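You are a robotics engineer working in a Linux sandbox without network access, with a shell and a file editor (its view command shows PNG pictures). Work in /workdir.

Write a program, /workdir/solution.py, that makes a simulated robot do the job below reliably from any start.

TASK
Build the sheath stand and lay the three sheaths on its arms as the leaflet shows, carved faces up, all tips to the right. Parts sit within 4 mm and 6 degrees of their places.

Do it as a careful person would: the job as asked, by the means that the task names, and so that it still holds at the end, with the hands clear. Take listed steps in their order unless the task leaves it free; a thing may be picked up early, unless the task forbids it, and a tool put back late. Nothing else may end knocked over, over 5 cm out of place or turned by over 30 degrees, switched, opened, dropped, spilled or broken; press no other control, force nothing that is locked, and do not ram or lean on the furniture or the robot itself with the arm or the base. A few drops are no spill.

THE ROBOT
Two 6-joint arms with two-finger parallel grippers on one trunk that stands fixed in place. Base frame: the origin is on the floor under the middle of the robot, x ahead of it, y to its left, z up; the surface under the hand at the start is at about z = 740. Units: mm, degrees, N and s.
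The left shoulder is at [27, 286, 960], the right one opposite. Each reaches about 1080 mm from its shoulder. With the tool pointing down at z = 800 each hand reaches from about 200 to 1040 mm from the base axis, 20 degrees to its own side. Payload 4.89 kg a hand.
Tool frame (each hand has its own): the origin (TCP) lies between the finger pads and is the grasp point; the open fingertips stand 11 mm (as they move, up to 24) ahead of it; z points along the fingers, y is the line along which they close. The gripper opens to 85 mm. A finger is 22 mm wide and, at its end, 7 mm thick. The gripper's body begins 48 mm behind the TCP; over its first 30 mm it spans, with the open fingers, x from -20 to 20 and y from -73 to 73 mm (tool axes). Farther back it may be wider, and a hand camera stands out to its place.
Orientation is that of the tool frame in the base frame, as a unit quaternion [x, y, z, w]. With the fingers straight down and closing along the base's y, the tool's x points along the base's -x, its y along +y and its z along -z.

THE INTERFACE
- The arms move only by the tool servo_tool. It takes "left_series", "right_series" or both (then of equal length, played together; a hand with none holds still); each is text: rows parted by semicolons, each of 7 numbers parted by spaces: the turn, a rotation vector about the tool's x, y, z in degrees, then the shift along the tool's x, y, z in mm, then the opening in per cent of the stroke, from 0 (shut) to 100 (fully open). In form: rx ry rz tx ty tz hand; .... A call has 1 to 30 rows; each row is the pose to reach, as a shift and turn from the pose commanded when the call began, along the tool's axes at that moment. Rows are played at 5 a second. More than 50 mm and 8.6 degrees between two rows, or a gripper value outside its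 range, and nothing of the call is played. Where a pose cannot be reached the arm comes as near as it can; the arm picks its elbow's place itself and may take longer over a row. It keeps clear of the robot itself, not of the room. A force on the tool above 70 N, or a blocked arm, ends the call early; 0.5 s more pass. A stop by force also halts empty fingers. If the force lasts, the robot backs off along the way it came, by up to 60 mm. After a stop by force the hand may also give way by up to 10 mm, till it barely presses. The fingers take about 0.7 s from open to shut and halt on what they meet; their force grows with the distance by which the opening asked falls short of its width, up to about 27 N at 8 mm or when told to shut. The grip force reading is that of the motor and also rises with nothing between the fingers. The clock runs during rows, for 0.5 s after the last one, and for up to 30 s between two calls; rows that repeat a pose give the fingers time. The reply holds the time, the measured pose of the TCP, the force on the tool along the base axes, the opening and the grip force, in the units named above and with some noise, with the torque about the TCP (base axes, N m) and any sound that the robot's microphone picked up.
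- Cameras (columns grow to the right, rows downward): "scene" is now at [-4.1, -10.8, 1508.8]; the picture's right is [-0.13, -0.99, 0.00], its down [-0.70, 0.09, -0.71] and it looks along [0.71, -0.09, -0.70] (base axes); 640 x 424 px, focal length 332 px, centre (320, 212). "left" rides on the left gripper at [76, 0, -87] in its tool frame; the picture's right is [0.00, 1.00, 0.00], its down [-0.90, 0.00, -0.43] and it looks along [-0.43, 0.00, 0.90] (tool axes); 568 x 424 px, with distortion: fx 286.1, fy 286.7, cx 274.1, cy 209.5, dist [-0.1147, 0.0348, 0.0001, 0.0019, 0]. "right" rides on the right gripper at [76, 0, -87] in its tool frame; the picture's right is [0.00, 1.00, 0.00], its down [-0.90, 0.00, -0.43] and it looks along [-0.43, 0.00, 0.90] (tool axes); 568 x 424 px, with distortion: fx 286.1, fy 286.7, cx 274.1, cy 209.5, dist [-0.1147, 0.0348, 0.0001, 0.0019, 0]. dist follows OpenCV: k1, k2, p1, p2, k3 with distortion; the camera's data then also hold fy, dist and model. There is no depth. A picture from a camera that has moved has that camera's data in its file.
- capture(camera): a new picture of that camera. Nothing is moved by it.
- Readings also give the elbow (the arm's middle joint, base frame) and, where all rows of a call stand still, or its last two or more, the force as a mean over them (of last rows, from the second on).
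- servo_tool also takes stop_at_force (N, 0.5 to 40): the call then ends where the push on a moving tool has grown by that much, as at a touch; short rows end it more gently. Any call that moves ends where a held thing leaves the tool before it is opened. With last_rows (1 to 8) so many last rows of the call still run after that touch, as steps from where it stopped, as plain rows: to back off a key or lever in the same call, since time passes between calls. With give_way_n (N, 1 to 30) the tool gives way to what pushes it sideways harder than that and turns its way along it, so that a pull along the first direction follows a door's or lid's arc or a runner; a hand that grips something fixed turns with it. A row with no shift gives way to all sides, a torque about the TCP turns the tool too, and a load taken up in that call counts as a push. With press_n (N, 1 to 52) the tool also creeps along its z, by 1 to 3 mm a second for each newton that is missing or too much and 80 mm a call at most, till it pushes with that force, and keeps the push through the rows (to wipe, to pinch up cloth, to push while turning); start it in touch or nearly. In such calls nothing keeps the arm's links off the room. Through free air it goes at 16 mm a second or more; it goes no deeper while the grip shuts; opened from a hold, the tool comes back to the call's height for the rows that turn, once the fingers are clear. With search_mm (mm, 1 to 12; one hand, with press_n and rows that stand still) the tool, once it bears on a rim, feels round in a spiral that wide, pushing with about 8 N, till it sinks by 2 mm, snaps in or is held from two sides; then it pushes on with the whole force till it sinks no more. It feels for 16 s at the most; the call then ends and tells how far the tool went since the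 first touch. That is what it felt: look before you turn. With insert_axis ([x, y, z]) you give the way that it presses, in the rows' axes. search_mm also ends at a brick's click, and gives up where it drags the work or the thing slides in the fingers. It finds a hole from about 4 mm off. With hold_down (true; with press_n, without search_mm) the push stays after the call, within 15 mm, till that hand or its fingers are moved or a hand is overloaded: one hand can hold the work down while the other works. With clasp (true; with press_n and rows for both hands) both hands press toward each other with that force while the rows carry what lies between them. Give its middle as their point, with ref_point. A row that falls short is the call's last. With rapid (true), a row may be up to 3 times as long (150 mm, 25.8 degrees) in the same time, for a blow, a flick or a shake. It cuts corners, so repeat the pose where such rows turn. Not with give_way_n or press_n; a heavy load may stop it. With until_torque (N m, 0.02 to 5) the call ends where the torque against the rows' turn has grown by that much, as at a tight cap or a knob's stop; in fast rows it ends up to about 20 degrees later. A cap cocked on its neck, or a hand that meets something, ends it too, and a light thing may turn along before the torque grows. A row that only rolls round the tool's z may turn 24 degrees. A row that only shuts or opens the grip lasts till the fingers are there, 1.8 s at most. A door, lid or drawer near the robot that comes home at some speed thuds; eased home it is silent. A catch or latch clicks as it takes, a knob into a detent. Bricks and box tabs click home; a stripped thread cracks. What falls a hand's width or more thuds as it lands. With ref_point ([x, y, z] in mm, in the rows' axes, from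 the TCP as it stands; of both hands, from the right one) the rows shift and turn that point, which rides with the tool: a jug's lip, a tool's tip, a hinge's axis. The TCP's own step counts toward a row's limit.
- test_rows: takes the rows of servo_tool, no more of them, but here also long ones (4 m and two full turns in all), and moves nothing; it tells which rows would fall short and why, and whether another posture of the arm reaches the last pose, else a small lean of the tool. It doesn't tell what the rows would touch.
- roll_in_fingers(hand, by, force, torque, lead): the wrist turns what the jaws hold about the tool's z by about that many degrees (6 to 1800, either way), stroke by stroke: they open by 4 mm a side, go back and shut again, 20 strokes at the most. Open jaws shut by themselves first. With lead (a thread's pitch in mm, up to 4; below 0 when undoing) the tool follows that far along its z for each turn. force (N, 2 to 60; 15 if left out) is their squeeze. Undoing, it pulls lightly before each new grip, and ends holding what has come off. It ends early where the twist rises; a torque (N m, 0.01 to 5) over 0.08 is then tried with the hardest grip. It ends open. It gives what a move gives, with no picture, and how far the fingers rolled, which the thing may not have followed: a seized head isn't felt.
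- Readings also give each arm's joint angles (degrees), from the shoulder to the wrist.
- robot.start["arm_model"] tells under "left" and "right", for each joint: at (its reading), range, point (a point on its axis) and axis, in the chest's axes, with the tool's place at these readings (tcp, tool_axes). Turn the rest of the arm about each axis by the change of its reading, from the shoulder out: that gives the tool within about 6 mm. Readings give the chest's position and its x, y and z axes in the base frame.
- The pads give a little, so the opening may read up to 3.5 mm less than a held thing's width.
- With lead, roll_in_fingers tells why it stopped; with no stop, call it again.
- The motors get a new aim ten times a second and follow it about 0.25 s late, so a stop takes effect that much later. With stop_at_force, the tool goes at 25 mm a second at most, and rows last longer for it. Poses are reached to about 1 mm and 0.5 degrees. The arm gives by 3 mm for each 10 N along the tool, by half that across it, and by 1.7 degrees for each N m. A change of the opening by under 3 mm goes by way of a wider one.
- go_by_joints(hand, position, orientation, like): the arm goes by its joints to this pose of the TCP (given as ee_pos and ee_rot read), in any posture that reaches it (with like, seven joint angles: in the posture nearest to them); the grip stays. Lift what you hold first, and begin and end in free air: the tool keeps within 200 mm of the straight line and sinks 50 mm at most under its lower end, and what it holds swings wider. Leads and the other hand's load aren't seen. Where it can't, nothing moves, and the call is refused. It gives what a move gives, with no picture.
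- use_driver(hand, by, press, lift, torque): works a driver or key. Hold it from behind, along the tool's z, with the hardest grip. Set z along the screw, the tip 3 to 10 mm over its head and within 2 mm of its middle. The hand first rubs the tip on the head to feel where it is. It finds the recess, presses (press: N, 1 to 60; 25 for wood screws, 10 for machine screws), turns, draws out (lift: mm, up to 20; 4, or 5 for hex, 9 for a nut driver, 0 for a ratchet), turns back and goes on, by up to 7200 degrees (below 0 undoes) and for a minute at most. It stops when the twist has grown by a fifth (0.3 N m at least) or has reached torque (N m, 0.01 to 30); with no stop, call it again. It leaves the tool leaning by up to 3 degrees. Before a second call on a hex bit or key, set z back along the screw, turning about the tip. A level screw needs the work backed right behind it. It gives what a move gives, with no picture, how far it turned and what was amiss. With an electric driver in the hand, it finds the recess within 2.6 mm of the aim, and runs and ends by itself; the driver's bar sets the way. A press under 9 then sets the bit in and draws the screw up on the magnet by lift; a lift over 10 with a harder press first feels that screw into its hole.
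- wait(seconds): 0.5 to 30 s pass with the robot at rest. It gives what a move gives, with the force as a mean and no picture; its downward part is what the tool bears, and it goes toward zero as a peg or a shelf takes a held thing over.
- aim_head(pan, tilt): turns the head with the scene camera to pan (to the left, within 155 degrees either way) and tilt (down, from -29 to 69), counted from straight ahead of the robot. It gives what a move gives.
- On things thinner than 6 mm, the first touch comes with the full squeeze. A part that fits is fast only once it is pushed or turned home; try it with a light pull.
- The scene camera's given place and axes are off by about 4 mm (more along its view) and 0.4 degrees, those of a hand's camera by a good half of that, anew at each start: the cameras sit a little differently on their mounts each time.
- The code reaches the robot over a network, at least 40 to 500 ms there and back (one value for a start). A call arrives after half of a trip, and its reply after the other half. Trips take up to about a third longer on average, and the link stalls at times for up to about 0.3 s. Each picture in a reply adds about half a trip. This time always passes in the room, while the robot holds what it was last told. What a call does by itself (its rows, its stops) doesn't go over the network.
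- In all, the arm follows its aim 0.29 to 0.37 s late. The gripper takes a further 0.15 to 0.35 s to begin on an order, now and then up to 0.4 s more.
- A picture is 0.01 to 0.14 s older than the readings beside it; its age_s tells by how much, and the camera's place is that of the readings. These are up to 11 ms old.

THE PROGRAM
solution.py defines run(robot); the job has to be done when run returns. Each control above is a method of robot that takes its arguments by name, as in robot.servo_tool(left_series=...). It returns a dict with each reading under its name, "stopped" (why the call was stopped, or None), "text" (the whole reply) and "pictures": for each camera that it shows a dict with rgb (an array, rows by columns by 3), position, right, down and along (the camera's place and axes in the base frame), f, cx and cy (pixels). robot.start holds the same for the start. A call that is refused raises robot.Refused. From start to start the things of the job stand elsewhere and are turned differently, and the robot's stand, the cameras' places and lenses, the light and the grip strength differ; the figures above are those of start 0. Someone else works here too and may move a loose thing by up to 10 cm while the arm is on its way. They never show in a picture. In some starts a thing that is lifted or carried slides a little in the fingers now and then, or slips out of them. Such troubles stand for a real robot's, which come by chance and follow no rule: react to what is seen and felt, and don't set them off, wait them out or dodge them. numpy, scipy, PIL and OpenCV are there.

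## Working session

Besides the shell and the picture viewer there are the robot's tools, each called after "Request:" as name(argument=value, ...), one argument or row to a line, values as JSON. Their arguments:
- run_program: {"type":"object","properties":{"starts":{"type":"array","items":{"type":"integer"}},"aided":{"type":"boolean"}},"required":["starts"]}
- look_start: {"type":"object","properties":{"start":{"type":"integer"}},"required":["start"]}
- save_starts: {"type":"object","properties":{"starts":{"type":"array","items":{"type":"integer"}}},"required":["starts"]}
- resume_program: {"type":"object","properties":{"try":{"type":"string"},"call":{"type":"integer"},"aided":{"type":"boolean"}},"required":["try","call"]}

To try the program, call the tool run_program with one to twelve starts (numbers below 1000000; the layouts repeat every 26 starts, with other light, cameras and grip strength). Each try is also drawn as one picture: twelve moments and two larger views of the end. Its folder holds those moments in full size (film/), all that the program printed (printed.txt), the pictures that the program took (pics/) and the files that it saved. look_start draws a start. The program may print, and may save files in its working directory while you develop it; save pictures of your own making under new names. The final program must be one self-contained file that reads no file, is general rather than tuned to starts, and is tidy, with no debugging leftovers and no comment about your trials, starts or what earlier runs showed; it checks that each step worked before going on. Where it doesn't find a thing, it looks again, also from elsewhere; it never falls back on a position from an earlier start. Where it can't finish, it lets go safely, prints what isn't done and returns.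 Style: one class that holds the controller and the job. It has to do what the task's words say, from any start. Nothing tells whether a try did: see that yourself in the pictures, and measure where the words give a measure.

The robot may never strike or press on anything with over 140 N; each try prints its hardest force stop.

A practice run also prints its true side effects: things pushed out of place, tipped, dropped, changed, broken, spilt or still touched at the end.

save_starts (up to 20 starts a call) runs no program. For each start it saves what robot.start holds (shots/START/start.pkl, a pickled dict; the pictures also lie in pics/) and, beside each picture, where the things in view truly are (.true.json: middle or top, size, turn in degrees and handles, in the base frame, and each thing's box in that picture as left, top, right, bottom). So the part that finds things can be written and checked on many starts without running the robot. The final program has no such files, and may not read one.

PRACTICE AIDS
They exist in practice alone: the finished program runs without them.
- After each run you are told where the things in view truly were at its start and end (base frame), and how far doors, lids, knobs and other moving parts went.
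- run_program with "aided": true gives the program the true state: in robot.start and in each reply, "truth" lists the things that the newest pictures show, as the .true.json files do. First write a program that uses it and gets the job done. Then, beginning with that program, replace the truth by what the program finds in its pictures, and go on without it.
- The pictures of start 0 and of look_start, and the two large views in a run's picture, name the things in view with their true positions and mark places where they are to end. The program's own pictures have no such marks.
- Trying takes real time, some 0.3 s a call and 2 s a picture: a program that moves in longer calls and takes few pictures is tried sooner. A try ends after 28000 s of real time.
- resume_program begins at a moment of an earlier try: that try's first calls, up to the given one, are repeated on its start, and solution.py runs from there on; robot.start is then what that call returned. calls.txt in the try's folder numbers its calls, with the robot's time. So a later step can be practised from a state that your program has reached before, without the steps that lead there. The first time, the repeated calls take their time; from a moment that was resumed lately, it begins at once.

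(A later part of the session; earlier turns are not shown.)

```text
      red sheath True [-0.54 -1.95  0.09 -0.57  0.37  0.19] [ 1.91 -0.05  1.93]
MOUNT pale sheath [  0.  -26.  184.2] [1147s c447 v126 cpu363]
     carved True
  close right pale sheath [1169s c449 v127 cpu381] grip [-28.11   0.    16.79] [ 0.34  0.   -0.94] [ 0. -1.  0.] 0.69/0.9 0.60/0.9 0.60/0.9 0.60/0.9 0.59/0.9 0.69/0.9
     width 37.9 want 37.1 F [-0.6, -0.6, -0.2]
     hold True 0.46 moved [ 0.32  0.01 -0.27] [-0.   -0.08  0.05]
  close left pale sheath [1199s c459 v129 cpu419] grip [ 22.15 -12.18   0.  ] [-0.17  0.98  0.  ] [0. 0. 1.] 0.10/0.5 0.17/0.6 0.22/0.7 0.18/0.7 0.15/0.6 0.09/0.4
     width 20.0 want 19.0 F [0.2, -0.6, 0.4]
     hold True 0.61 moved [ 0.94  0.08 -0.04] [0.01 0.03 0.93]
   align [1254s c469 v131 cpu426] 0.62/0.6 0.87/0.4 part [ -0.03 -64.87  28.72] [-17.95   0.27   2.16]
     push 6.1 went 3.0 STOP F [-2.0, 0.1, -0.6]
     hold True 0.68 moved [-0.42  0.32 -0.03] [ 0.02 -0.06 -0.25]
   align [1270s c479 v133 cpu428] 0.68/0.7 part [-0.88  5.96  6.22] [-18.12  -0.12   0.51]
   inspect [1276s c483 v135 cpu429] 0.67/0.9
      pale sheath True [-0.55  0.44  0.03 -0.55  0.92  0.11] [ 0.88 -0.06  0.17]
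   inspect [1301s c489 v137 cpu441] 0.62/0.9 0.45/0.9 0.62/0.9 0.60/0.9 0.25/0.9 0.38/1.0
      upright True [-0.09  0.74 -0.01] [ 0.02 -0.04 -0.23]
      upright True [ 0.32  0.25 -0.03] [-0.06 -0.06 -0.13]
      rail True [-0.31  0.34 -0.59 -0.31  0.45 -0.33] [ 0.82 -0.2  -0.03]
      arm True [ 0.9  -0.33 -1.21] [1.58 0.18 1.42]
      arm True [ 0.47 -0.64 -0.92] [2.31 0.31 0.3 ]
      arm True [-0.38  0.72 -3.25] [ 0.06  0.05 -0.26]
      arm True [ 0.05  0.3  -1.49] [ 0.65 -0.81  0.07]
      arm True [ 0.13  1.28 -1.1 ] [1.54 0.2  0.15]
      arm True [-0.08  1.03 -0.26] [ 2.42 -0.04 -1.62]
      finial True [-0.24  0.01  0.11] [ 0.04 -0.11 -0.27]
      finial True [ 0.08 -0.34  0.01] [ 0.56 -0.03 -0.03]
      dark sheath True [-0.4  -0.71 -0.16 -0.41 -0.73  0.12] [-0.33 -0.21 -0.19]
      red sheath True [-0.16 -1.63  0.14 -0.19  0.47  0.22] [ 0.75 -0.06  1.46]
      pale sheath True [-0.62  0.14  0.13 -0.62  0.58  0.26] [ 1.84 -0.1   0.22]
The stand is built.

start 117: the program ran to its end; ended at 1163 s after 470 calls; force stops 0; side effects: none; picture: runs/023_start117/film.png
truly, at the start (base frame, mm): stand base middle [896.0, -19.0, 754.0], turned -104.0 degrees; stand upright middle [770.0, 214.0, 750.0], turned 93.0 degrees; brass finial middle [662.0, 119.0, 755.0], turned -76.0 degrees; stand arm middle [732.0, 135.0, 751.0], turned 119.0 degrees; stand arm middle [678.0, 73.0, 751.0], turned -79.0 degrees; stand arm middle [656.0, 24.0, 751.0], turned -102.0 degrees; stand upright middle [836.0, 335.0, 750.0], turned 97.0 degrees; brass finial middle [931.0, 182.0, 755.0], turned 61.0 degrees; stand arm middle [704.0, -25.0, 751.0], turned 101.0 degrees; stand arm middle [708.0, -96.0, 751.0], turned -84.0 degrees; stand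 arm middle [613.0, -82.0, 751.0], turned -167.0 degrees; stand rail middle [731.0, 480.0, 753.0], turned -23.0 degrees; dark finished sheath middle [885.0, -395.0, 750.0], turned 172.0 degrees; red finished sheath middle [807.0, -212.0, 750.0], turned -176.0 degrees; pale finished sheath middle [874.0, -302.0, 750.0], turned -5.0 degrees
truly, at the end (base frame, mm): stand base middle [896.0, -19.0, 754.0], turned -104.0 degrees; stand upright middle [906.0, -99.0, 861.0], turned -104.0 degrees; brass finial middle [930.0, 50.0, 978.0], turned -106.0 degrees; stand arm middle [895.0, 58.0, 928.0], turned -104.0 degrees; stand arm middle [895.0, 58.0, 873.0], turned -104.0 degrees; stand arm middle [858.0, -87.0, 873.0], turned -104.0 degrees; stand upright middle [942.0, 47.0, 861.0], turned -104.0 degrees; brass finial middle [893.0, -96.0, 978.0], turned 117.0 degrees; stand arm middle [859.0, -87.0, 928.0], turned -104.0 degrees; stand arm middle [858.0, -87.0, 818.0], turned -104.0 degrees; stand arm middle [895.0, 58.0, 818.0], turned -104.0 degrees; stand rail middle [937.0, -29.0, 950.0], turned -104.0 degrees; dark finished sheath middle [873.0, -14.0, 829.0], turned -104.0 degrees; red finished sheath middle [873.0, -14.0, 884.0], turned -102.0 degrees; pale finished sheath middle [872.0, -13.0, 939.0], turned -104.0 degrees
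3, -0.6]
     hold True 0.72 moved [ 0.19  0.19 -0.04] [-0.03 -0.07 -0.11]
   align [1027s c420 v120 cpu500] 0.72/0.6 0.81/0.3 part [0.16 5.97 5.62] [-18.02   0.15   0.48]
   inspect [1033s c424 v122 cpu501] 0.66/0.8
      red sheath True [0.04 0.11 0.33 0.02 1.79 0.25] [0.97 0.06 1.68]
MOUNT pale sheath [  0.  -26.  184.2] [1033s c424 v122 cpu501]
     carved True
  close right pale sheath [1041s c426 v123 cpu507] grip [-24.82   0.    15.97] [ 0.17  0.   -0.98] [0. 1. 0.] 0.77/1.0 0.49/1.0 0.50/1.0 0.48/1.0 0.48/1.0 0.77/1.0
     width 38.0 want 37.1 F [1.1, 0.5, -0.5]
     hold True 0.55 moved [-0.23  0.06  0.12] [ 0.01  0.01 -0.01]
  close left pale sheath [1070s c435 v125 cpu511] grip [ 32.15 -12.18   0.  ] [-0.17  0.98  0.  ] [0. 0. 1.] 0.24/0.6 0.12/0.7 0.17/0.8 0.17/0.7 0.47/0.7 0.21/0.8
     width 19.9 want 19.0 F [0.2, 0.1, 0.7]
     hold True 0.66 moved [ 0.25 -0.05 -0.07] [ 0.02 -0.07 -0.2 ]
   align [1094s c444 v127 cpu518] 0.68/0.7 0.78/0.4 0.74/0.4 part [  1.94 -65.46  28.1 ] [-17.84  -0.14   0.79]
     push 4.8 went 1.6 STOP F [0.0, 0.9, 0.1]
     hold True 0.67 moved [-0.17  0.31 -0.03] [-0.03 -0.04 -0.18]
   align [1106s c452 v129 cpu519] 0.67/0.8 part [-0.16  6.21  6.14] [-18.14  -0.2    0.81]
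   inspect [1112s c456 v131 cpu520] 0.68/0.9
      pale sheath True [-0.03  0.41  0.06 -0.03  0.67  0.14] [ 0.95 -0.07  0.25]
   inspect [1131s c462 v133 cpu528] 0.65/1.0 0.60/1.0 0.36/0.9 0.63/1.0 0.30/0.9 0.33/1.0
      upright True [ 1.25 -0.25 -0.01] [ 0.04 -0.02  0.12]
      upright True [ 0.43 -0.21 -0.01] [0.07 0.03 0.18]
      rail True [ 0.45 -0.4  -0.18  0.44 -1.37 -0.39] [-1.15  0.17 -0.75]
      arm True [0.28 1.51 0.01] [ 1.98 -0.21 -0.31]
      arm True [-0.14  1.35 -0.08] [ 1.73  0.46 -0.49]
      arm True [ 0.58  1.73 -0.8 ] [ 1.67  0.52 -1.03]
      arm True [ 0.04  1.28 -0.53] [ 1.45 -0.64 -0.22]
      arm True [ 0.15  1.5  -0.64] [ 1.95 -0.31 -0.03]
      arm True [-0.02  1.69 -0.22] [ 2.16  0.11 -0.48]
      finial True [-0.54  0.31 -0.07] [0.51 0.5  0.06]
      finial True [ 0.09  0.19 -0.45] [0.24 0.09 0.2 ]
      dark sheath True [-0.1   2.15  0.08 -0.1   2.29  0.26] [ 0.42 -0.14  0.12]
      red sheath False [ 0.03  1.34  0.27 -0.01  3.58  0.52] [ 0.28 -0.2   1.71]
      pale sheath True [-0.57  1.3   0.36 -0.57  1.49  0.62] [ 1.03 -0.21  0.14]
   inspect [1152s c468 v135 cpu531] 0.39/0.8 0.56/0.9 0.30/0.9 0.49/0.9 0.28/0.9 0.45/0.9
      red sheath True [0.84 0.73 0.47 0.82 2.55 0.61] [ 1.9  -0.09  1.62]
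The stand is built.

start 118: the program ran to its end; ended at 972 s after 408 calls; force stops 0; side effects: none; picture: runs/023_start118/film.png
truly, at the start (base frame, mm): stand base middle [886.0, 7.0, 754.0], turned -93.0 degrees; stand upright middle [779.0, 228.0, 750.0], turned 96.0 degrees; brass finial middle [918.0, 399.0, 755.0], turned 94.0 degrees; stand arm middle [666.0, 118.0, 751.0], turned -88.0 degrees; stand arm middle [749.0, 52.0, 751.0], turned 79.0 degrees; stand arm middle [656.0, 44.0, 751.0], turned -143.0 degrees; stand upright middle [753.0, 336.0, 750.0], turned 92.0 degrees; brass finial middle [985.0, 318.0, 755.0], turned 149.0 degrees; stand arm middle [679.0, -26.0, 751.0], turned -89.0 degrees; stand arm middle [719.0, -79.0, 751.0], turned -50.0 degrees; stand arm middle [830.0, -154.0, 751.0], turned -78.0 degrees; stand rail middle [704.0, 465.0, 753.0], turned -27.0 degrees; dark finished sheath middle [814.0, -444.0, 750.0], turned -167.0 degrees; red finished sheath middle [781.0, -215.0, 750.0], turned -176.0 degrees; pale finished sheath middle [871.0, -319.0, 750.0], turned 7.0 degrees
truly, at the end (base frame, mm): stand base middle [886.0, 7.0, 754.0], turned -93.0 degrees; stand upright middle [918.0, 81.0, 861.0], turned -93.0 degrees; brass finial middle [898.0, -69.0, 978.0], turned 35.0 degrees; stand arm middle [869.0, 84.0, 873.0], turned -94.0 degrees; stand arm middle [861.0, -67.0, 928.0], turned -92.0 degrees; stand arm middle [870.0, 84.0, 818.0], turned -94.0 degrees; stand upright middle [910.0, -69.0, 861.0], turned -93.0 degrees; brass finial middle [907.0, 81.0, 978.0], turned 156.0 degrees; stand arm middle [861.0, -67.0, 873.0], turned -93.0 degrees; stand arm middle [861.0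, -67.0, 818.0], turned -94.0 degrees; stand arm middle [870.0, 83.0, 928.0], turned -93.0 degrees; stand rail middle [928.0, 5.0, 950.0], turned -93.0 degrees; dark finished sheath middle [861.0, 8.0, 829.0], turned -93.0 degrees; red finished sheath middle [861.0, 8.0, 884.0], turned -93.0 degrees; pale finished sheath middle [861.0, 8.0, 939.0], turned -93.0 degrees
want 19.0 F [0.0, 0.9, 0.5]
     hold True 0.74 moved [ 0.9   0.01 -0.11] [ 0.01 -0.29  0.23]
   align [842s c351 v106 cpu282] 0.75/0.8 0.82/0.5 0.74/0.4 part [  1.03 -65.24  29.05] [-18.11  -0.45   1.14]
     push 5.4 went 3.6 STOP F [-0.2, -0.7, 0.7]
     hold True 0.71 moved [-0.31  0.27  0.06] [-0.03 -0.01 -0.14]
   align [853s c359 v108 cpu283] 0.72/0.5 0.82/0.3 part [0.26 5.6  5.39] [-17.84   0.35   0.14]
   inspect [858s c363 v110 cpu284] 0.73/0.7
      red sheath True [0.06 0.9  0.17 0.06 0.61 0.3 ] [ 0.46 -0.1  -0.11]
MOUNT pale sheath [  0.  -26.  184.2] [858s c363 v110 cpu284]
     carved True
  close right pale sheath [865s c365 v111 cpu290] grip [-24.82   0.    15.97] [ 0.17  0.   -0.98] [0. 1. 0.] 0.74/1.0 0.42/1.0 0.43/1.0 0.47/1.0 0.47/1.0 0.74/1.0
     width 38.1 want 37.1 F [-0.5, -0.4, 0.2]
     hold True 0.60 moved [-0.19 -0.04  0.08] [ 0.  -0.  -0.1]
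  close left pale sheath [895s c375 v113 cpu291] grip [ 30.   -12.36   0.  ] [0. 1. 0.] [0. 0. 1.] 0.61/0.7
     width 19.9 want 19.0 F [-0.5, 0.0, -0.9]
     hold True 0.66 moved [0.19 0.32 0.04] [-0.02 -0.1  -0.46]
   align [919s c386 v115 cpu298] 0.68/0.8 0.78/0.3 0.80/0.4 part [ -0.9  -65.98  25.39] [-18.28  -0.51   0.62]
     push 5.1 went 2.7 STOP F [-1.2, 0.5, -0.1]
     hold True 0.66 moved [ 0.15 -0.46 -0.08] [ 0.   -0.01  0.3 ]
   align [933s c396 v117 cpu299] 0.66/0.8 part [0.47 6.44 5.68] [-18.01   0.24   0.75]
   inspect [939s c400 v119 cpu301] 0.62/0.8
      pale sheath True [0.51 1.16 0.62 0.51 1.78 0.72] [ 1.95 -0.07  0.27]
   inspect [960s c406 v121 cpu309] 0.60/0.9 0.59/0.9 0.42/0.9 0.58/0.9 0.27/0.9 0.44/1.0
      upright True [ 0.07 -0.86 -0.02] [ 0.03  0.01 -0.09]
      upright True [-0.43 -0.85 -0.02] [-0.02 -0.    0.5 ]
      rail True [ 0.27 -0.6  -0.49  0.26 -1.71 -1.03] [-1.02  0.43 -0.79]
      arm True [0.41 1.16 0.27] [ 1.94  0.38 -0.64]
      arm True [0.39 1.05 0.22] [ 2.21  0.5  -0.72]
      arm True [ 0.28  0.75 -0.64] [ 1.33  0.52 -0.85]
      arm True [-0.11  0.61 -0.54] [ 1.48 -0.02 -0.1 ]
      arm True [ 0.31  1.26 -0.49] [2.01 0.23 0.26]
      arm True [ 0.37  0.81 -1.15] [ 0.73 -0.35  0.61]
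      finial True [-0.08  0.36 -0.05] [ 0.33  0.29 -0.09]
      finial True [ 0.34 -0.07 -0.02] [-0.18 -1.13  0.47]
      dark sheath True [0.16 1.75 0.   0.16 1.56 0.18] [ 0.33 -0.14 -0.13]
      red sheath True [0.16 1.41 0.29 0.16 1.06 0.43] [ 0.75 -0.1  -0.24]
      pale sheath True [ 0.05  1.22 -0.02  0.05  1.22  0.1 ] [ 1.41 -0.09  0.05]
The stand is built.

start 119: the program ran to its end; ended at 1090 s after 441 calls; force stops 0; side effects: none; picture: runs/023_start119/film.png
truly, at the start (base frame, mm): stand base middle [876.0, 0.0, 754.0], turned -91.0 degrees; stand upright middle [785.0, 217.0, 750.0], turned 106.0 degrees; brass finial middle [940.0, 276.0, 755.0], turned -24.0 degrees; stand arm middle [691.0, 116.0, 751.0], turned -117.0 degrees; stand arm middle [660.0, 59.0, 751.0], turned -87.0 degrees; stand arm middle [660.0, 16.0, 751.0], turned -88.0 degrees; stand upright middle [714.0, 335.0, 750.0], turned 74.0 degrees; brass finial middle [951.0, 223.0, 755.0], turned 111.0 degrees; stand arm middle [727.0, -14.0, 751.0], turned -89.0 degrees; stand arm middle [740.0, -54.0, 751.0], turned -98.0 degrees; stand arm middle [777.0, -156.0, 751.0], turned 2.0 degrees; stand rail middle [758.0, 519.0, 753.0], turned 26.0 degrees; dark finished sheath middle [739.0, -377.0, 750.0], turned -174.0 degrees; red finished sheath middle [792.0, -239.0, 750.0], turned -180.0 degrees; pale finished sheath middle [780.0, -300.0, 750.0], turned -180.0 degrees
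truly, at the end (base frame, mm): stand base middle [876.0, -1.0, 754.0], turned -91.0 degrees; stand upright middle [905.0, 74.0, 861.0], turned -91.0 degrees; brass finial middle [891.0, -75.0, 978.0], turned -83.0 degrees; stand arm middle [857.0, 75.0, 818.0], turned -90.0 degrees; stand arm middle [856.0, 75.0, 873.0], turned -91.0 degrees; stand arm middle [854.0, -75.0, 873.0], turned -91.0 degrees; stand upright middle [903.0, -76.0, 861.0], turned -92.0 degrees; brass finial middle [893.0, 74.0, 978.0], turned 106.0 degrees; stand arm middle [854.0, -74.0, 928.0], turned -92.0 degrees; stand arm middle [857.0, 75.0, 928.0], turned -91.0 degrees; stand arm middle [854.0, -74.0, 818.0], turned -92.0 degrees; stand rail middle [918.0, -1.0, 950.0], turned -91.0 degrees; dark finished sheath middle [851.0, 0.0, 829.0], turned -91.0 degrees; red finished sheath middle [851.0, 1.0, 884.0], turned -91.0 degrees; pale finished sheath middle [852.0, 1.0, 939.0], turned -90.0 degrees
.73/0.7 0.81/0.4 0.85/0.4 part [  2.01 -64.89  28.74] [-17.94  -0.25   0.89]
     push 4.3 went 2.1 STOP F [-1.1, 0.0, -0.8]
     hold True 0.70 moved [-0.35  0.04 -0.07] [-0.03 -0.   -0.07]
   align [959s c393 v113 cpu276] 0.72/0.7 part [-0.77  6.55  5.66] [-18.06   0.07   0.51]
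   inspect [966s c397 v115 cpu277] 0.68/0.7
      red sheath True [-0.53  0.9   0.27 -0.54  0.43  0.31] [ 0.   -0.03 -0.25]
MOUNT pale sheath [  0.  -26.  184.2] [966s c397 v115 cpu277]
     carved True
  close right pale sheath [976s c399 v116 cpu284] grip [-24.82   0.    15.97] [ 0.17  0.   -0.98] [ 0. -1.  0.] 0.67/0.9 0.48/0.9 0.49/0.9 0.49/0.9 0.51/0.9 0.67/0.9
     width 38.1 want 37.1 F [-0.1, 0.4, 2.2]
     hold True 0.50 moved [0.08 0.04 0.08] [-0.02 -0.08  0.05]
  close left pale sheath [1004s c409 v118 cpu289] grip [ 30.   -12.36   0.  ] [0. 1. 0.] [0. 0. 1.] 0.20/0.7 0.21/0.7 0.26/0.5 0.19/0.6 0.37/0.7 0.22/0.6
     width 20.0 want 19.0 F [-0.1, 0.1, 0.9]
     hold True 0.64 moved [ 1.45 -0.76 -0.  ] [-0.03 -0.04  0.05]
   align [1034s c419 v120 cpu296] 0.65/0.7 0.77/0.4 0.84/0.4 part [  3.15 -66.14  31.11] [-18.07   0.06   1.05]
     push 5.6 went 3.1 STOP F [-0.6, 0.6, 0.2]
     hold True 0.65 moved [-0.71 -0.04 -0.04] [-0.02 -0.01 -0.09]
   align [1049s c429 v122 cpu297] 0.65/0.8 part [-1.12  6.78  5.57] [-17.81   0.32   0.84]
   inspect [1055s c433 v124 cpu299] 0.63/0.8 0.48/0.8 0.34/0.8 0.49/0.8 0.40/0.8 0.41/0.8
      pale sheath True [-0.61  1.13  0.18 -0.62  1.88  0.25] [-0.12 -0.06  0.33]
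   inspect [1078s c439 v126 cpu308] 0.57/0.9 0.45/0.9 0.57/0.9 0.55/0.9 0.25/0.9 0.38/1.0
      upright True [ 0.33  0.47 -0.01] [ 0.01 -0.01 -0.08]
      upright True [ 0.07  0.27 -0.01] [-0.03  0.04 -0.59]
      rail True [-0.27  0.46 -0.6  -0.27  0.14 -0.53] [ 0.88 -0.06 -0.28]
      arm True [ 0.4   1.03 -0.3 ] [ 2.26 -0.47 -0.14]
      arm True [ 0.37  0.96 -0.44] [ 2.23  0.12 -1.57]
      arm True [ 0.12  0.49 -1.62] [ 1.21 -0.18 -0.05]
      arm True [ 0.04  0.96 -0.54] [ 2.39 -0.47  0.11]
      arm True [ 0.62  0.88 -0.86] [ 1.66 -0.34 -0.63]
      arm True [-0.17  0.69 -1.33] [ 1.21  0.09 -1.09]
      finial True [-0.14 -0.03  0.1 ] [ 0.91  0.2  -0.01]
      finial True [ 0.25  0.33 -0.5 ] [ 0.29  0.41 -0.52]
      dark sheath True [-0.2   0.37 -0.14 -0.2   0.31  0.08] [ 0.75 -0.17 -0.11]
      red sheath True [-1.09  0.95  0.14 -1.09  0.51  0.2 ] [ 0.79 -0.05 -0.4 ]
      pale sheath True [-1.35  0.99  0.06 -1.35  1.33  0.11] [ 1.6  -0.03  0.22]
The stand is built.

start 121: the program ran to its end; ended at 954 s after 374 calls; force stops 0; side effects: none; picture: runs/023_start121/film.png
truly, at the start (base frame, mm): stand base middle [868.0, -107.0, 754.0], turned -85.0 degrees; stand upright middle [811.0, 94.0, 750.0], turned 89.0 degrees; brass finial middle [837.0, 348.0, 755.0], turned 128.0 degrees; stand arm middle [651.0, 13.0, 751.0], turned 79.0 degrees; stand arm middle [685.0, -39.0, 751.0], turned -87.0 degrees; stand arm middle [680.0, -83.0, 751.0], turned -83.0 degrees; stand upright middle [766.0, 193.0, 750.0], turned 89.0 degrees; brass finial middle [664.0, 372.0, 755.0], turned -162.0 degrees; stand arm middle [647.0, -136.0, 751.0], turned -84.0 degrees; stand arm middle [661.0, -198.0, 751.0], turned -90.0 degrees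; stand arm middle [668.0, -249.0, 751.0], turned -90.0 degrees; stand rail middle [839.0, 287.0, 753.0], turned -5.0 degrees; dark finished sheath middle [802.0, -534.0, 750.0], turned -4.0 degrees; red finished sheath middle [774.0, -323.0, 750.0], turned 179.0 degrees; pale finished sheath middle [750.0, -417.0, 750.0], turned -174.0 degrees
truly, at the end (base frame, mm): stand base middle [868.0, -107.0, 754.0], turned -85.0 degrees; stand upright middle [889.0, -30.0, 861.0], turned -85.0 degrees; brass finial middle [877.0, -32.0, 978.0], turned 133.0 degrees; stand arm middle [853.0, -184.0, 928.0], turned -85.0 degrees; stand arm middle [853.0, -184.0, 818.0], turned -85.0 degrees; stand arm middle [841.0, -35.0, 818.0], turned -84.0 degrees; stand upright middle [902.0, -180.0, 861.0], turned -85.0 degrees; brass finial middle [890.0, -180.0, 978.0], turned -158.0 degrees; stand arm middle [841.0, -35.0, 873.0], turned -84.0 degrees; stand arm middle [841.0, -35.0, 928.0], turned -85.0 degrees; stand arm middle [854.0, -184.0, 873.0], turned -84.0 degrees; stand rail middle [909.0, -103.0, 950.0], turned -85.0 degrees; dark finished sheath middle [841.0, -110.0, 829.0], turned -86.0 degrees; red finished sheath middle [841.0, -110.0, 884.0], turned -86.0 degrees; pale finished sheath middle [841.0, -110.0, 939.0], turned -86.0 degrees
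 0.68 moved [ 0.24  0.11 -0.  ] [-0.03 -0.07  0.04]
   align [792s c327 v107 cpu257] 0.68/0.6 part [0.02 5.83 5.38] [-18.21   0.4    0.22]
   inspect [798s c331 v109 cpu258] 0.70/0.6
      red sheath True [-0.18  0.2   0.21 -0.18 -0.81  0.31] [ 0.25 -0.07 -0.97]
MOUNT pale sheath [  0.  -26.  184.2] [798s c331 v109 cpu258]
     carved True
  close right pale sheath [806s c333 v110 cpu263] grip [-24.82   0.    15.98] [ 0.17  0.   -0.98] [ 0. -1.  0.] 0.67/0.9 0.46/0.9 0.46/0.9 0.46/0.9 0.44/0.9 0.67/0.9
     width 38.0 want 37.1 F [1.0, 1.2, 0.5]
     hold True 0.44 moved [-0.1  -0.04  0.16] [ 0.01  0.07 -0.15]
  close left pale sheath [834s c342 v112 cpu300] grip [ 37.85 -12.18   0.  ] [0.17 0.98 0.  ] [0. 0. 1.] 0.15/0.5 0.23/0.5 0.17/0.5 0.17/0.6 0.08/0.5 0.12/0.5
     width 20.1 want 19.0 F [-0.3, 0.0, 1.0]
     hold True 0.50 moved [ 0.36  1.76 -0.05] [ 0.02 -0.   -1.02]
   align [889s c352 v114 cpu310] 0.57/0.7 0.82/0.4 0.88/0.4 part [ -0.34 -63.53  28.4 ] [-17.84  -0.14  -1.03]
     push 5.9 went 2.8 STOP F [0.0, -0.1, -0.2]
     hold True 0.56 moved [-0.2  -0.59 -0.08] [-0.01  0.   -0.02]
   align [902s c359 v116 cpu314] 0.58/0.6 part [0.11 5.37 6.25] [-17.98   0.38   0.5 ]
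     push 3.2 went 0.9 STOP F [-0.3, -0.9, 0.3]
     hold True 0.58 moved [-0.09  0.28 -0.06] [-0.02 -0.01  0.01]
   align [908s c362 v118 cpu319] 0.60/0.7 part [0.1  5.35 5.54] [-17.58   0.54   0.43]
   inspect [917s c366 v120 cpu321] 0.60/0.7 0.45/0.7 0.58/0.7 0.42/0.7 0.34/0.7 0.36/0.7
      pale sheath True [-0.38 -0.08  0.15 -0.39 -0.64  0.17] [ 0.52 -0.01 -0.68]
   inspect [942s c372 v122 cpu331] 0.61/0.9
      upright True [-0.24  0.92 -0.02] [ 0.01 -0.01  0.24]
      upright True [-0.    1.45 -0.  ] [-0.08  0.09  0.02]
      rail True [-0.16  0.13 -0.09 -0.16  0.37 -0.49] [1.17 0.32 0.47]
      arm True [ 0.38  0.8  -0.89] [ 2.59 -0.44 -0.05]
      arm True [ 0.31  0.45 -1.75] [ 2.47  0.14 -0.71]
      arm True [-0.21  0.73 -2.24] [1.17 0.19 1.06]
      arm True [ 0.56  0.77 -2.54] [ 0.39 -0.94 -0.49]
      arm True [ 0.47  0.9  -1.01] [ 1.62  1.25 -0.41]
      arm True [ 0.28  0.16 -1.64] [ 1.52  0.42 -0.71]
      finial True [0.13 0.82 0.13] [0.93 0.45 0.01]
      finial True [-0.36  0.02 -0.24] [0.05 0.2  0.08]
      dark sheath True [-0.06  0.   -0.18 -0.07 -0.84 -0.11] [-0.48 -0.04 -0.43]
      red sheath True [-0.34  0.36 -0.09 -0.34 -0.76 -0.16] [ 0.65  0.06 -0.61]
      pale sheath True [-0.75  0.19  0.19 -0.76 -0.68  0.21] [ 1.28 -0.01 -0.39]
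The stand is built.

start 122: the program ran to its end; ended at 1030 s after 448 calls; force stops 0; side effects: none; picture: runs/023_start122/film.png
truly, at the start (base frame, mm): stand base middle [916.0, 39.0, 754.0], turned -83.0 degrees; stand upright middle [751.0, 232.0, 750.0], turned 97.0 degrees; brass finial middle [584.0, 60.0, 755.0], turned -152.0 degrees; stand arm middle [665.0, 105.0, 751.0], turned 99.0 degrees; stand arm middle [687.0, 62.0, 751.0], turned -91.0 degrees; stand arm middle [682.0, 31.0, 751.0], turned -91.0 degrees; stand upright middle [754.0, 350.0, 750.0], turned 80.0 degrees; brass finial middle [766.0, 130.0, 755.0], turned -79.0 degrees; stand arm middle [739.0, -7.0, 751.0], turned -90.0 degrees; stand arm middle [718.0, -52.0, 751.0], turned -104.0 degrees; stand arm middle [776.0, -133.0, 751.0], turned 121.0 degrees; stand rail middle [791.0, 493.0, 753.0], turned 16.0 degrees; dark finished sheath middle [788.0, -399.0, 750.0], turned -11.0 degrees; red finished sheath middle [776.0, -228.0, 750.0], turned -175.0 degrees; pale finished sheath middle [780.0, -300.0, 750.0], turned -180.0 degrees
truly, at the end (base frame, mm): stand base middle [916.0, 39.0, 754.0], turned -83.0 degrees; stand upright middle [934.0, 117.0, 861.0], turned -83.0 degrees; brass finial middle [922.0, 115.0, 978.0], turned 29.0 degrees; stand arm middle [886.0, 110.0, 873.0], turned -82.0 degrees; stand arm middle [886.0, 110.0, 928.0], turned -83.0 degrees; stand arm middle [905.0, -38.0, 873.0], turned -83.0 degrees; stand upright middle [953.0, -32.0, 861.0], turned -83.0 degrees; brass finial middle [941.0, -33.0, 978.0], turned -156.0 degrees; stand arm middle [905.0, -38.0, 818.0], turned -83.0 degrees; stand arm middle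 [886.0, 110.0, 818.0], turned -82.0 degrees; stand rail middle [958.0, 45.0, 950.0], turned -83.0 degrees; dark finished sheath middle [890.0, 36.0, 829.0], turned -82.0 degrees; red finished sheath middle [889.0, 36.0, 884.0], turned -83.0 degrees; pale finished sheath middle [888.0, 35.0, 938.0], turned -83.0 degrees
 True 0.74 moved [ 0.94  0.18 -0.09] [ 0.01 -0.13 -0.03]
   align [897s c393 v111 cpu295] 0.75/0.8 0.77/0.4 0.77/0.4 part [ -1.05 -66.37  28.1 ] [-17.74   0.05   0.91]
     push 6.0 went 4.4 STOP F [0.3, 0.4, 0.9]
     hold True 0.74 moved [-0.28  0.02 -0.04] [-0.02 -0.03  0.09]
   align [906s c400 v113 cpu297] 0.74/0.7 0.79/0.3 0.85/0.3 part [-0.47  5.01  5.25] [-18.01   0.27   0.49]
   inspect [912s c404 v115 cpu298] 0.74/0.7
      red sheath True [-0.75 -0.54  0.06 -0.76 -0.99  0.22] [ 1.28 -0.12 -0.13]
MOUNT pale sheath [  0.  -26.  184.2] [912s c404 v115 cpu298]
     carved True
  close right pale sheath [922s c406 v116 cpu307] grip [-24.82   0.    15.97] [ 0.17  0.   -0.98] [ 0. -1.  0.] 0.70/0.9 0.51/0.9 0.50/0.9 0.51/0.9 0.52/0.9 0.70/0.9
     width 38.0 want 37.1 F [0.3, -0.1, -0.5]
     hold True 0.54 moved [0.43 0.02 0.24] [ 0.01 -0.18 -0.04]
  close left pale sheath [948s c415 v118 cpu312] grip [ 30.   -12.36   0.  ] [0. 1. 0.] [0. 0. 1.] 0.24/0.7 0.35/0.7 0.22/0.5 0.20/0.6 0.39/0.7 0.23/0.7
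     width 20.0 want 19.0 F [-1.4, 1.1, 0.0]
     hold True 0.61 moved [ 0.97 -0.02 -0.06] [ 0.02  0.03 -0.05]
   align [978s c426 v120 cpu319] 0.65/0.8 0.72/0.4 0.72/0.4 part [  2.58 -66.54  28.42] [-17.65  -0.1    0.73]
     push 5.2 went 3.0 STOP F [0.1, -0.3, -0.1]
     hold True 0.64 moved [-0.16 -0.19 -0.05] [-0.01 -0.04 -0.12]
   align [991s c436 v122 cpu321] 0.64/0.7 part [0.2  5.08 5.65] [-17.89   0.09   0.83]
   inspect [996s c440 v124 cpu322] 0.69/0.8
      pale sheath True [ 0.09 -1.13  0.02  0.09 -1.65  0.17] [ 1.76 -0.12 -0.39]
   inspect [1017s c446 v126 cpu329] 0.68/0.9
      upright True [ 1.33 -0.55 -0.02] [ 0.06 -0.03  0.26]
      upright True [ 0.45 -0.21 -0.  ] [ 0.02  0.02 -0.18]
      rail True [-0.13  1.68 -1.1  -0.13  1.73 -1.16] [1.05 0.05 0.21]
      arm True [ 0.57 -0.11  0.05] [0.68 0.1  0.26]
      arm True [-0.38  0.16  0.16] [ 1.61 -0.24  0.21]
      arm True [ 0.18  0.37 -0.11] [1.68 0.62 0.78]
      arm True [ 0.18 -1.31 -0.38] [ 0.73  0.22 -0.77]
      arm True [-0.42  0.4  -0.23] [2.22 0.32 1.01]
      arm True [-0.08 -0.51 -0.34] [ 2.13 -0.06  1.18]
      finial True [-0.48  0.05 -0.36] [-0.33  0.25  0.26]
      finial True [ 0.14  0.1  -0.31] [-0.24  0.2  -0.11]
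      dark sheath True [-1.07  0.4  -0.23 -1.07  0.11 -0.  ] [ 0.97 -0.17 -0.09]
      red sheath True [-0.84  0.12 -0.26 -0.85 -0.49 -0.04] [ 1.23 -0.17 -0.32]
      pale sheath True [-0.33 -0.4  -0.25 -0.34 -1.58 -0.05] [ 1.73 -0.17 -0.73]
The stand is built.

start 123: the program ran to its end; ended at 1019 s after 448 calls; force stops 0; side effects: none; picture: runs/023_start123/film.png
truly, at the start (base frame, mm): stand base middle [883.0, -107.0, 754.0], turned -80.0 degrees; stand upright middle [828.0, 93.0, 750.0], turned 98.0 degrees; brass finial middle [989.0, 118.0, 755.0], turned -54.0 degrees; stand arm middle [649.0, 12.0, 751.0], turned -123.0 degrees; stand arm middle [756.0, -99.0, 751.0], turned 3.0 degrees; stand arm middle [642.0, -56.0, 751.0], turned -74.0 degrees; stand upright middle [719.0, 229.0, 750.0], turned 82.0 degrees; brass finial middle [873.0, 210.0, 755.0], turned 175.0 degrees; stand arm middle [656.0, -135.0, 751.0], turned -97.0 degrees; stand arm middle [700.0, -213.0, 751.0], turned 169.0 degrees; stand arm middle [629.0, -239.0, 751.0], turned -114.0 degrees; stand rail middle [785.0, 367.0, 753.0], turned 12.0 degrees; dark finished sheath middle [890.0, -517.0, 750.0], turned 9.0 degrees; red finished sheath middle [774.0, -312.0, 750.0], turned -174.0 degrees; pale finished sheath middle [891.0, -414.0, 750.0], turned 175.0 degrees
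truly, at the end (base frame, mm): stand base middle [883.0, -107.0, 754.0], turned -81.0 degrees; stand upright middle [899.0, -29.0, 861.0], turned -81.0 degrees; brass finial middle [911.0, -179.0, 978.0], turned -58.0 degrees; stand arm middle [851.0, -37.0, 928.0], turned -80.0 degrees; stand arm middle [875.0, -185.0, 873.0], turned -80.0 degrees; stand arm middle [875.0, -185.0, 818.0], turned -81.0 degrees; stand upright middle [923.0, -177.0, 861.0], turned -80.0 degrees; brass finial middle [887.0, -31.0, 978.0], turned -171.0 degrees; stand arm middle [851.0, -36.0, 818.0], turned -81.0 degrees; stand arm middle [875.0, -185.0, 928.0], turned -80.0 degrees; stand arm middle [850.0, -37.0, 873.0], turned -81.0 degrees; stand rail middle [925.0, -100.0, 950.0], turned -81.0 degrees; dark finished sheath middle [858.0, -111.0, 829.0], turned -81.0 degrees; red finished sheath middle [859.0, -111.0, 884.0], turned -79.0 degrees; pale finished sheath middle [858.0, -111.0, 939.0], turned -81.0 degrees
-0.5]
     hold True 0.71 moved [-0.2   1.41  0.  ] [-0.01 -0.11  0.82]
   align [888s c395 v115 cpu307] 0.71/0.7 0.83/0.4 part [-5.3   6.45  5.13] [-17.61   0.18   0.46]
     push 4.8 went 3.0 STOP F [-0.5, -0.1, 0.3]
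     hold True 0.68 moved [0.16 0.34 0.  ] [-0.02 -0.03  0.02]
   align [894s c400 v117 cpu309] 0.69/0.7 0.80/0.3 part [-0.62  6.91  5.31] [-18.25   0.16   0.59]
   inspect [900s c404 v119 cpu310] 0.68/0.8
      red sheath True [-0.39  0.59  0.35 -0.41  2.45  0.47] [ 1.95 -0.07  1.52]
MOUNT pale sheath [  0.  -26.  184.2] [900s c404 v119 cpu310]
     carved True
  close right pale sheath [908s c406 v120 cpu316] grip [-22.     0.    14.41] [ 0.  0. -1.] [ 0. -1.  0.] 0.70/0.8 0.48/0.9 0.48/0.9 0.45/0.9 0.46/0.9 0.70/0.8
     width 37.7 want 37.1 F [-0.3, 0.5, 0.6]
     hold True 0.54 moved [-0.42 -0.01 -0.11] [ 0.01 -0.13  0.05]
  close left pale sheath [935s c416 v122 cpu321] grip [ 37.85 -12.18   0.  ] [0.17 0.98 0.  ] [0. 0. 1.] 0.26/0.6 0.19/0.6 0.23/0.5 0.20/0.6 0.42/0.6 0.21/0.6
     width 20.0 want 19.0 F [-1.5, -0.3, -0.3]
     hold True 0.57 moved [ 1.18  0.2  -0.03] [ 0.03 -0.03  0.16]
   align [964s c427 v124 cpu333] 0.58/0.8 0.72/0.4 0.73/0.4 part [  0.66 -67.33  30.34] [-17.98  -0.15   1.25]
     push 5.5 went 2.7 STOP F [-0.7, -0.5, 0.4]
     hold True 0.64 moved [-0.65  0.07  0.02] [-0.02 -0.01  0.05]
   align [979s c436 v126 cpu334] 0.62/0.7 part [-0.75  5.98  6.23] [-17.61   0.13   0.59]
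   inspect [984s c440 v128 cpu335] 0.66/0.7
      pale sheath True [-0.32  0.79  0.09 -0.32  0.76  0.1 ] [ 0.82 -0.01 -0.02]
   inspect [1006s c446 v130 cpu345] 0.66/0.9
      upright True [ 0.67  0.83 -0.02] [0.03 0.02 0.02]
      upright True [0.69 1.12 0.  ] [-0.06 -0.05  0.46]
      rail True [ 0.56  0.07 -0.39  0.56 -0.16 -0.55] [-0.88  0.12  0.01]
      arm True [ 0.48  0.97 -0.55] [ 1.81  0.02 -0.38]
      arm True [-0.3   1.11 -0.47] [ 2.08 -0.05  0.43]
      arm True [-0.93 -0.33 -2.23] [1.06 0.31 0.78]
      arm True [ 0.09  0.78 -2.33] [-0.48 -0.11  0.26]
      arm True [ 1.17  0.61 -2.44] [-1.45 -0.7  -0.34]
      arm True [-0.67  1.32 -1.05] [ 2.09 -0.11  1.31]
      finial True [-0.26  0.37 -0.07] [0.12 0.31 0.14]
      finial True [-0.12  0.02 -0.3 ] [-0.08 -0.12  0.55]
      dark sheath True [-0.53  0.76 -0.11 -0.54 -0.03  0.13] [ 0.81 -0.2  -0.48]
      red sheath True [-0.65  0.55 -0.19 -0.66  1.94  0.07] [ 0.69 -0.19  1.22]
      pale sheath True [-0.88  0.82 -0.04 -0.88  0.53  0.12] [ 1.91 -0.13 -0.03]
The stand is built.

start 124: the program ran to its end; ended at 984 s after 406 calls; force stops 0; side effects: none; picture: runs/023_start124/film.png
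truly, at the start (base frame, mm): stand base middle [951.0, 98.0, 754.0], turned -76.0 degrees; stand upright middle [764.0, 326.0, 750.0], turned 96.0 degrees; brass finial middle [975.0, 443.0, 755.0], turned -55.0 degrees; stand arm middle [718.0, 240.0, 751.0], turned -120.0 degrees; stand arm middle [694.0, 168.0, 751.0], turned -111.0 degrees; stand arm middle [818.0, 136.0, 751.0], turned -18.0 degrees; stand upright middle [802.0, 446.0, 750.0], turned 88.0 degrees; brass finial middle [992.0, 280.0, 755.0], turned 172.0 degrees; stand arm middle [649.0, 44.0, 751.0], turned 17.0 degrees; stand arm middle [797.0, 47.0, 751.0], turned -61.0 degrees; stand arm middle [732.0, -29.0, 751.0], turned -87.0 degrees; stand rail middle [771.0, 522.0, 753.0], turned 3.0 degrees; dark finished sheath middle [887.0, -271.0, 750.0], turned 178.0 degrees; red finished sheath middle [853.0, -108.0, 750.0], turned -176.0 degrees; pale finished sheath middle [905.0, -200.0, 750.0], turned -179.0 degrees
truly, at the end (base frame, mm): stand base middle [920.0, 120.0, 754.0], turned -79.0 degrees; stand upright middle [934.0, 199.0, 861.0], turned -79.0 degrees; brass finial middle [921.0, 196.0, 978.0], turned -40.0 degrees; stand arm middle [886.0, 189.0, 818.0], turned -78.0 degrees; stand arm middle [914.0, 42.0, 818.0], turned -78.0 degrees; stand arm middle [886.0, 189.0, 928.0], turned -79.0 degrees; stand upright middle [962.0, 51.0, 861.0], turned -79.0 degrees; brass finial middle [950.0, 49.0, 978.0], turned 176.0 degrees; stand arm middle [914.0, 42.0, 928.0], turned -79.0 degrees; stand arm middle [914.0, 42.0, 873.0], turned -78.0 degrees; stand arm middle [886.0, 189.0, 873.0], turned -79.0 degrees; stand rail middle [961.0, 128.0, 950.0], turned -79.0 degrees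; dark finished sheath middle [895.0, 115.0, 829.0], turned -79.0 degrees; red finished sheath middle [894.0, 115.0, 884.0], turned -79.0 degrees; pale finished sheath middle [895.0, 114.0, 939.0], turned -78.0 degrees
71 moved [ 1.1   0.37 -0.03] [-0.01 -0.03  0.03]
   align [857s c354 v109 cpu274] 0.71/0.7 0.86/0.4 0.85/0.4 part [  0.2  -65.2   28.44] [-18.    -0.28   1.25]
     push 5.9 went 4.4 STOP F [-1.0, 0.4, 0.8]
     hold True 0.71 moved [-0.07 -0.05 -0.05] [-0.03 -0.14 -0.07]
   align [868s c362 v111 cpu275] 0.71/0.8 0.89/0.4 part [-0.48  5.08  5.33] [-18.18   0.12   0.38]
   inspect [874s c366 v113 cpu276] 0.67/0.8
      red sheath True [-0.34 -0.07  0.25 -0.34 -0.1   0.37] [-0.12 -0.08  0.01]
MOUNT pale sheath [  0.  -26.  184.2] [874s c366 v113 cpu276]
     carved True
  close right pale sheath [883s c368 v114 cpu282] grip [ 7.78  0.   16.94] [-0.5   0.   -0.87] [ 0. -1.  0.] 0.68/1.0 0.50/1.0 0.48/1.0 0.50/1.0 0.49/1.0 0.68/1.0
     width 36.6 want 35.7 F [0.3, 0.1, -0.5]
     hold True 0.51 moved [ 0.43 -0.07 -0.09] [ 0.02 -0.23 -0.07]
  close left pale sheath [907s c377 v116 cpu285] grip [-40.   -12.36   0.  ] [0. 1. 0.] [0. 0. 1.] 0.19/0.8 0.15/0.9 0.25/0.9 0.22/0.8 0.36/0.9 0.18/0.9
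     width 20.2 want 19.0 F [0.5, 0.0, 1.2]
     hold True 0.57 moved [-0.34  0.15  0.  ] [-0.   -0.01  0.07]
   align [932s c387 v118 cpu293] 0.58/0.5 0.80/0.4 0.90/0.3 part [ -1.41 -65.67  29.75] [-17.83  -0.46   0.9 ]
     push 5.8 went 3.2 STOP F [0.3, 0.1, 1.0]
     hold True 0.62 moved [0.46 0.5  0.01] [-0.05 -0.06  0.01]
   align [946s c394 v120 cpu295] 0.63/0.7 part [-0.03  5.95  5.6 ] [-18.07   0.24   0.64]
   inspect [951s c398 v122 cpu296] 0.63/0.9
      pale sheath True [-0.07 -0.21  0.4  -0.07  0.58  0.4 ] [1.27 0.03 0.91]
   inspect [971s c404 v124 cpu305] 0.52/0.9 0.45/0.9 0.42/0.9 0.54/1.0 0.26/0.9 0.38/0.9
      upright True [-0.03 -0.64 -0.02] [0.07 0.   0.46]
      upright True [-0.18 -0.9  -0.04] [0.07 0.03 0.61]
      rail True [-0.79 -0.42  0.44 -0.79 -0.1   0.36] [1.26 0.08 0.13]
      arm True [0.14 1.13 0.28] [2.07 0.18 1.03]
      arm True [0.46 1.4  0.09] [1.99 0.1  0.11]
      arm True [ 0.6   1.11 -0.51] [1.62 1.04 0.39]
      arm True [ 0.54  1.06 -0.04] [ 1.67 -0.77  0.23]
      arm True [ 2.71  0.75 -0.22] [ 1.89  0.58 -1.39]
      arm True [ 0.25  0.96 -0.89] [ 0.51 -0.53 -0.26]
      finial True [ 0.27 -0.09 -0.  ] [0.59 1.04 0.49]
      finial True [ 0.04 -0.34  0.15] [-0.43 -0.51  0.56]
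      dark sheath True [-0.21  0.93 -0.04 -0.21  0.79  0.06] [ 0.08 -0.06 -0.2 ]
      red sheath True [-0.05  0.45  0.14 -0.05  0.75  0.18] [ 0.65 -0.01  0.13]
      pale sheath True [0.3  0.54 0.54 0.29 1.86 0.81] [ 1.99 -0.18  0.91]
The stand is built.

start 127: the program ran to its end; ended at 771 s after 277 calls; force stops 0; side effects: st rail is still touched; picture: runs/023_start127/film.png
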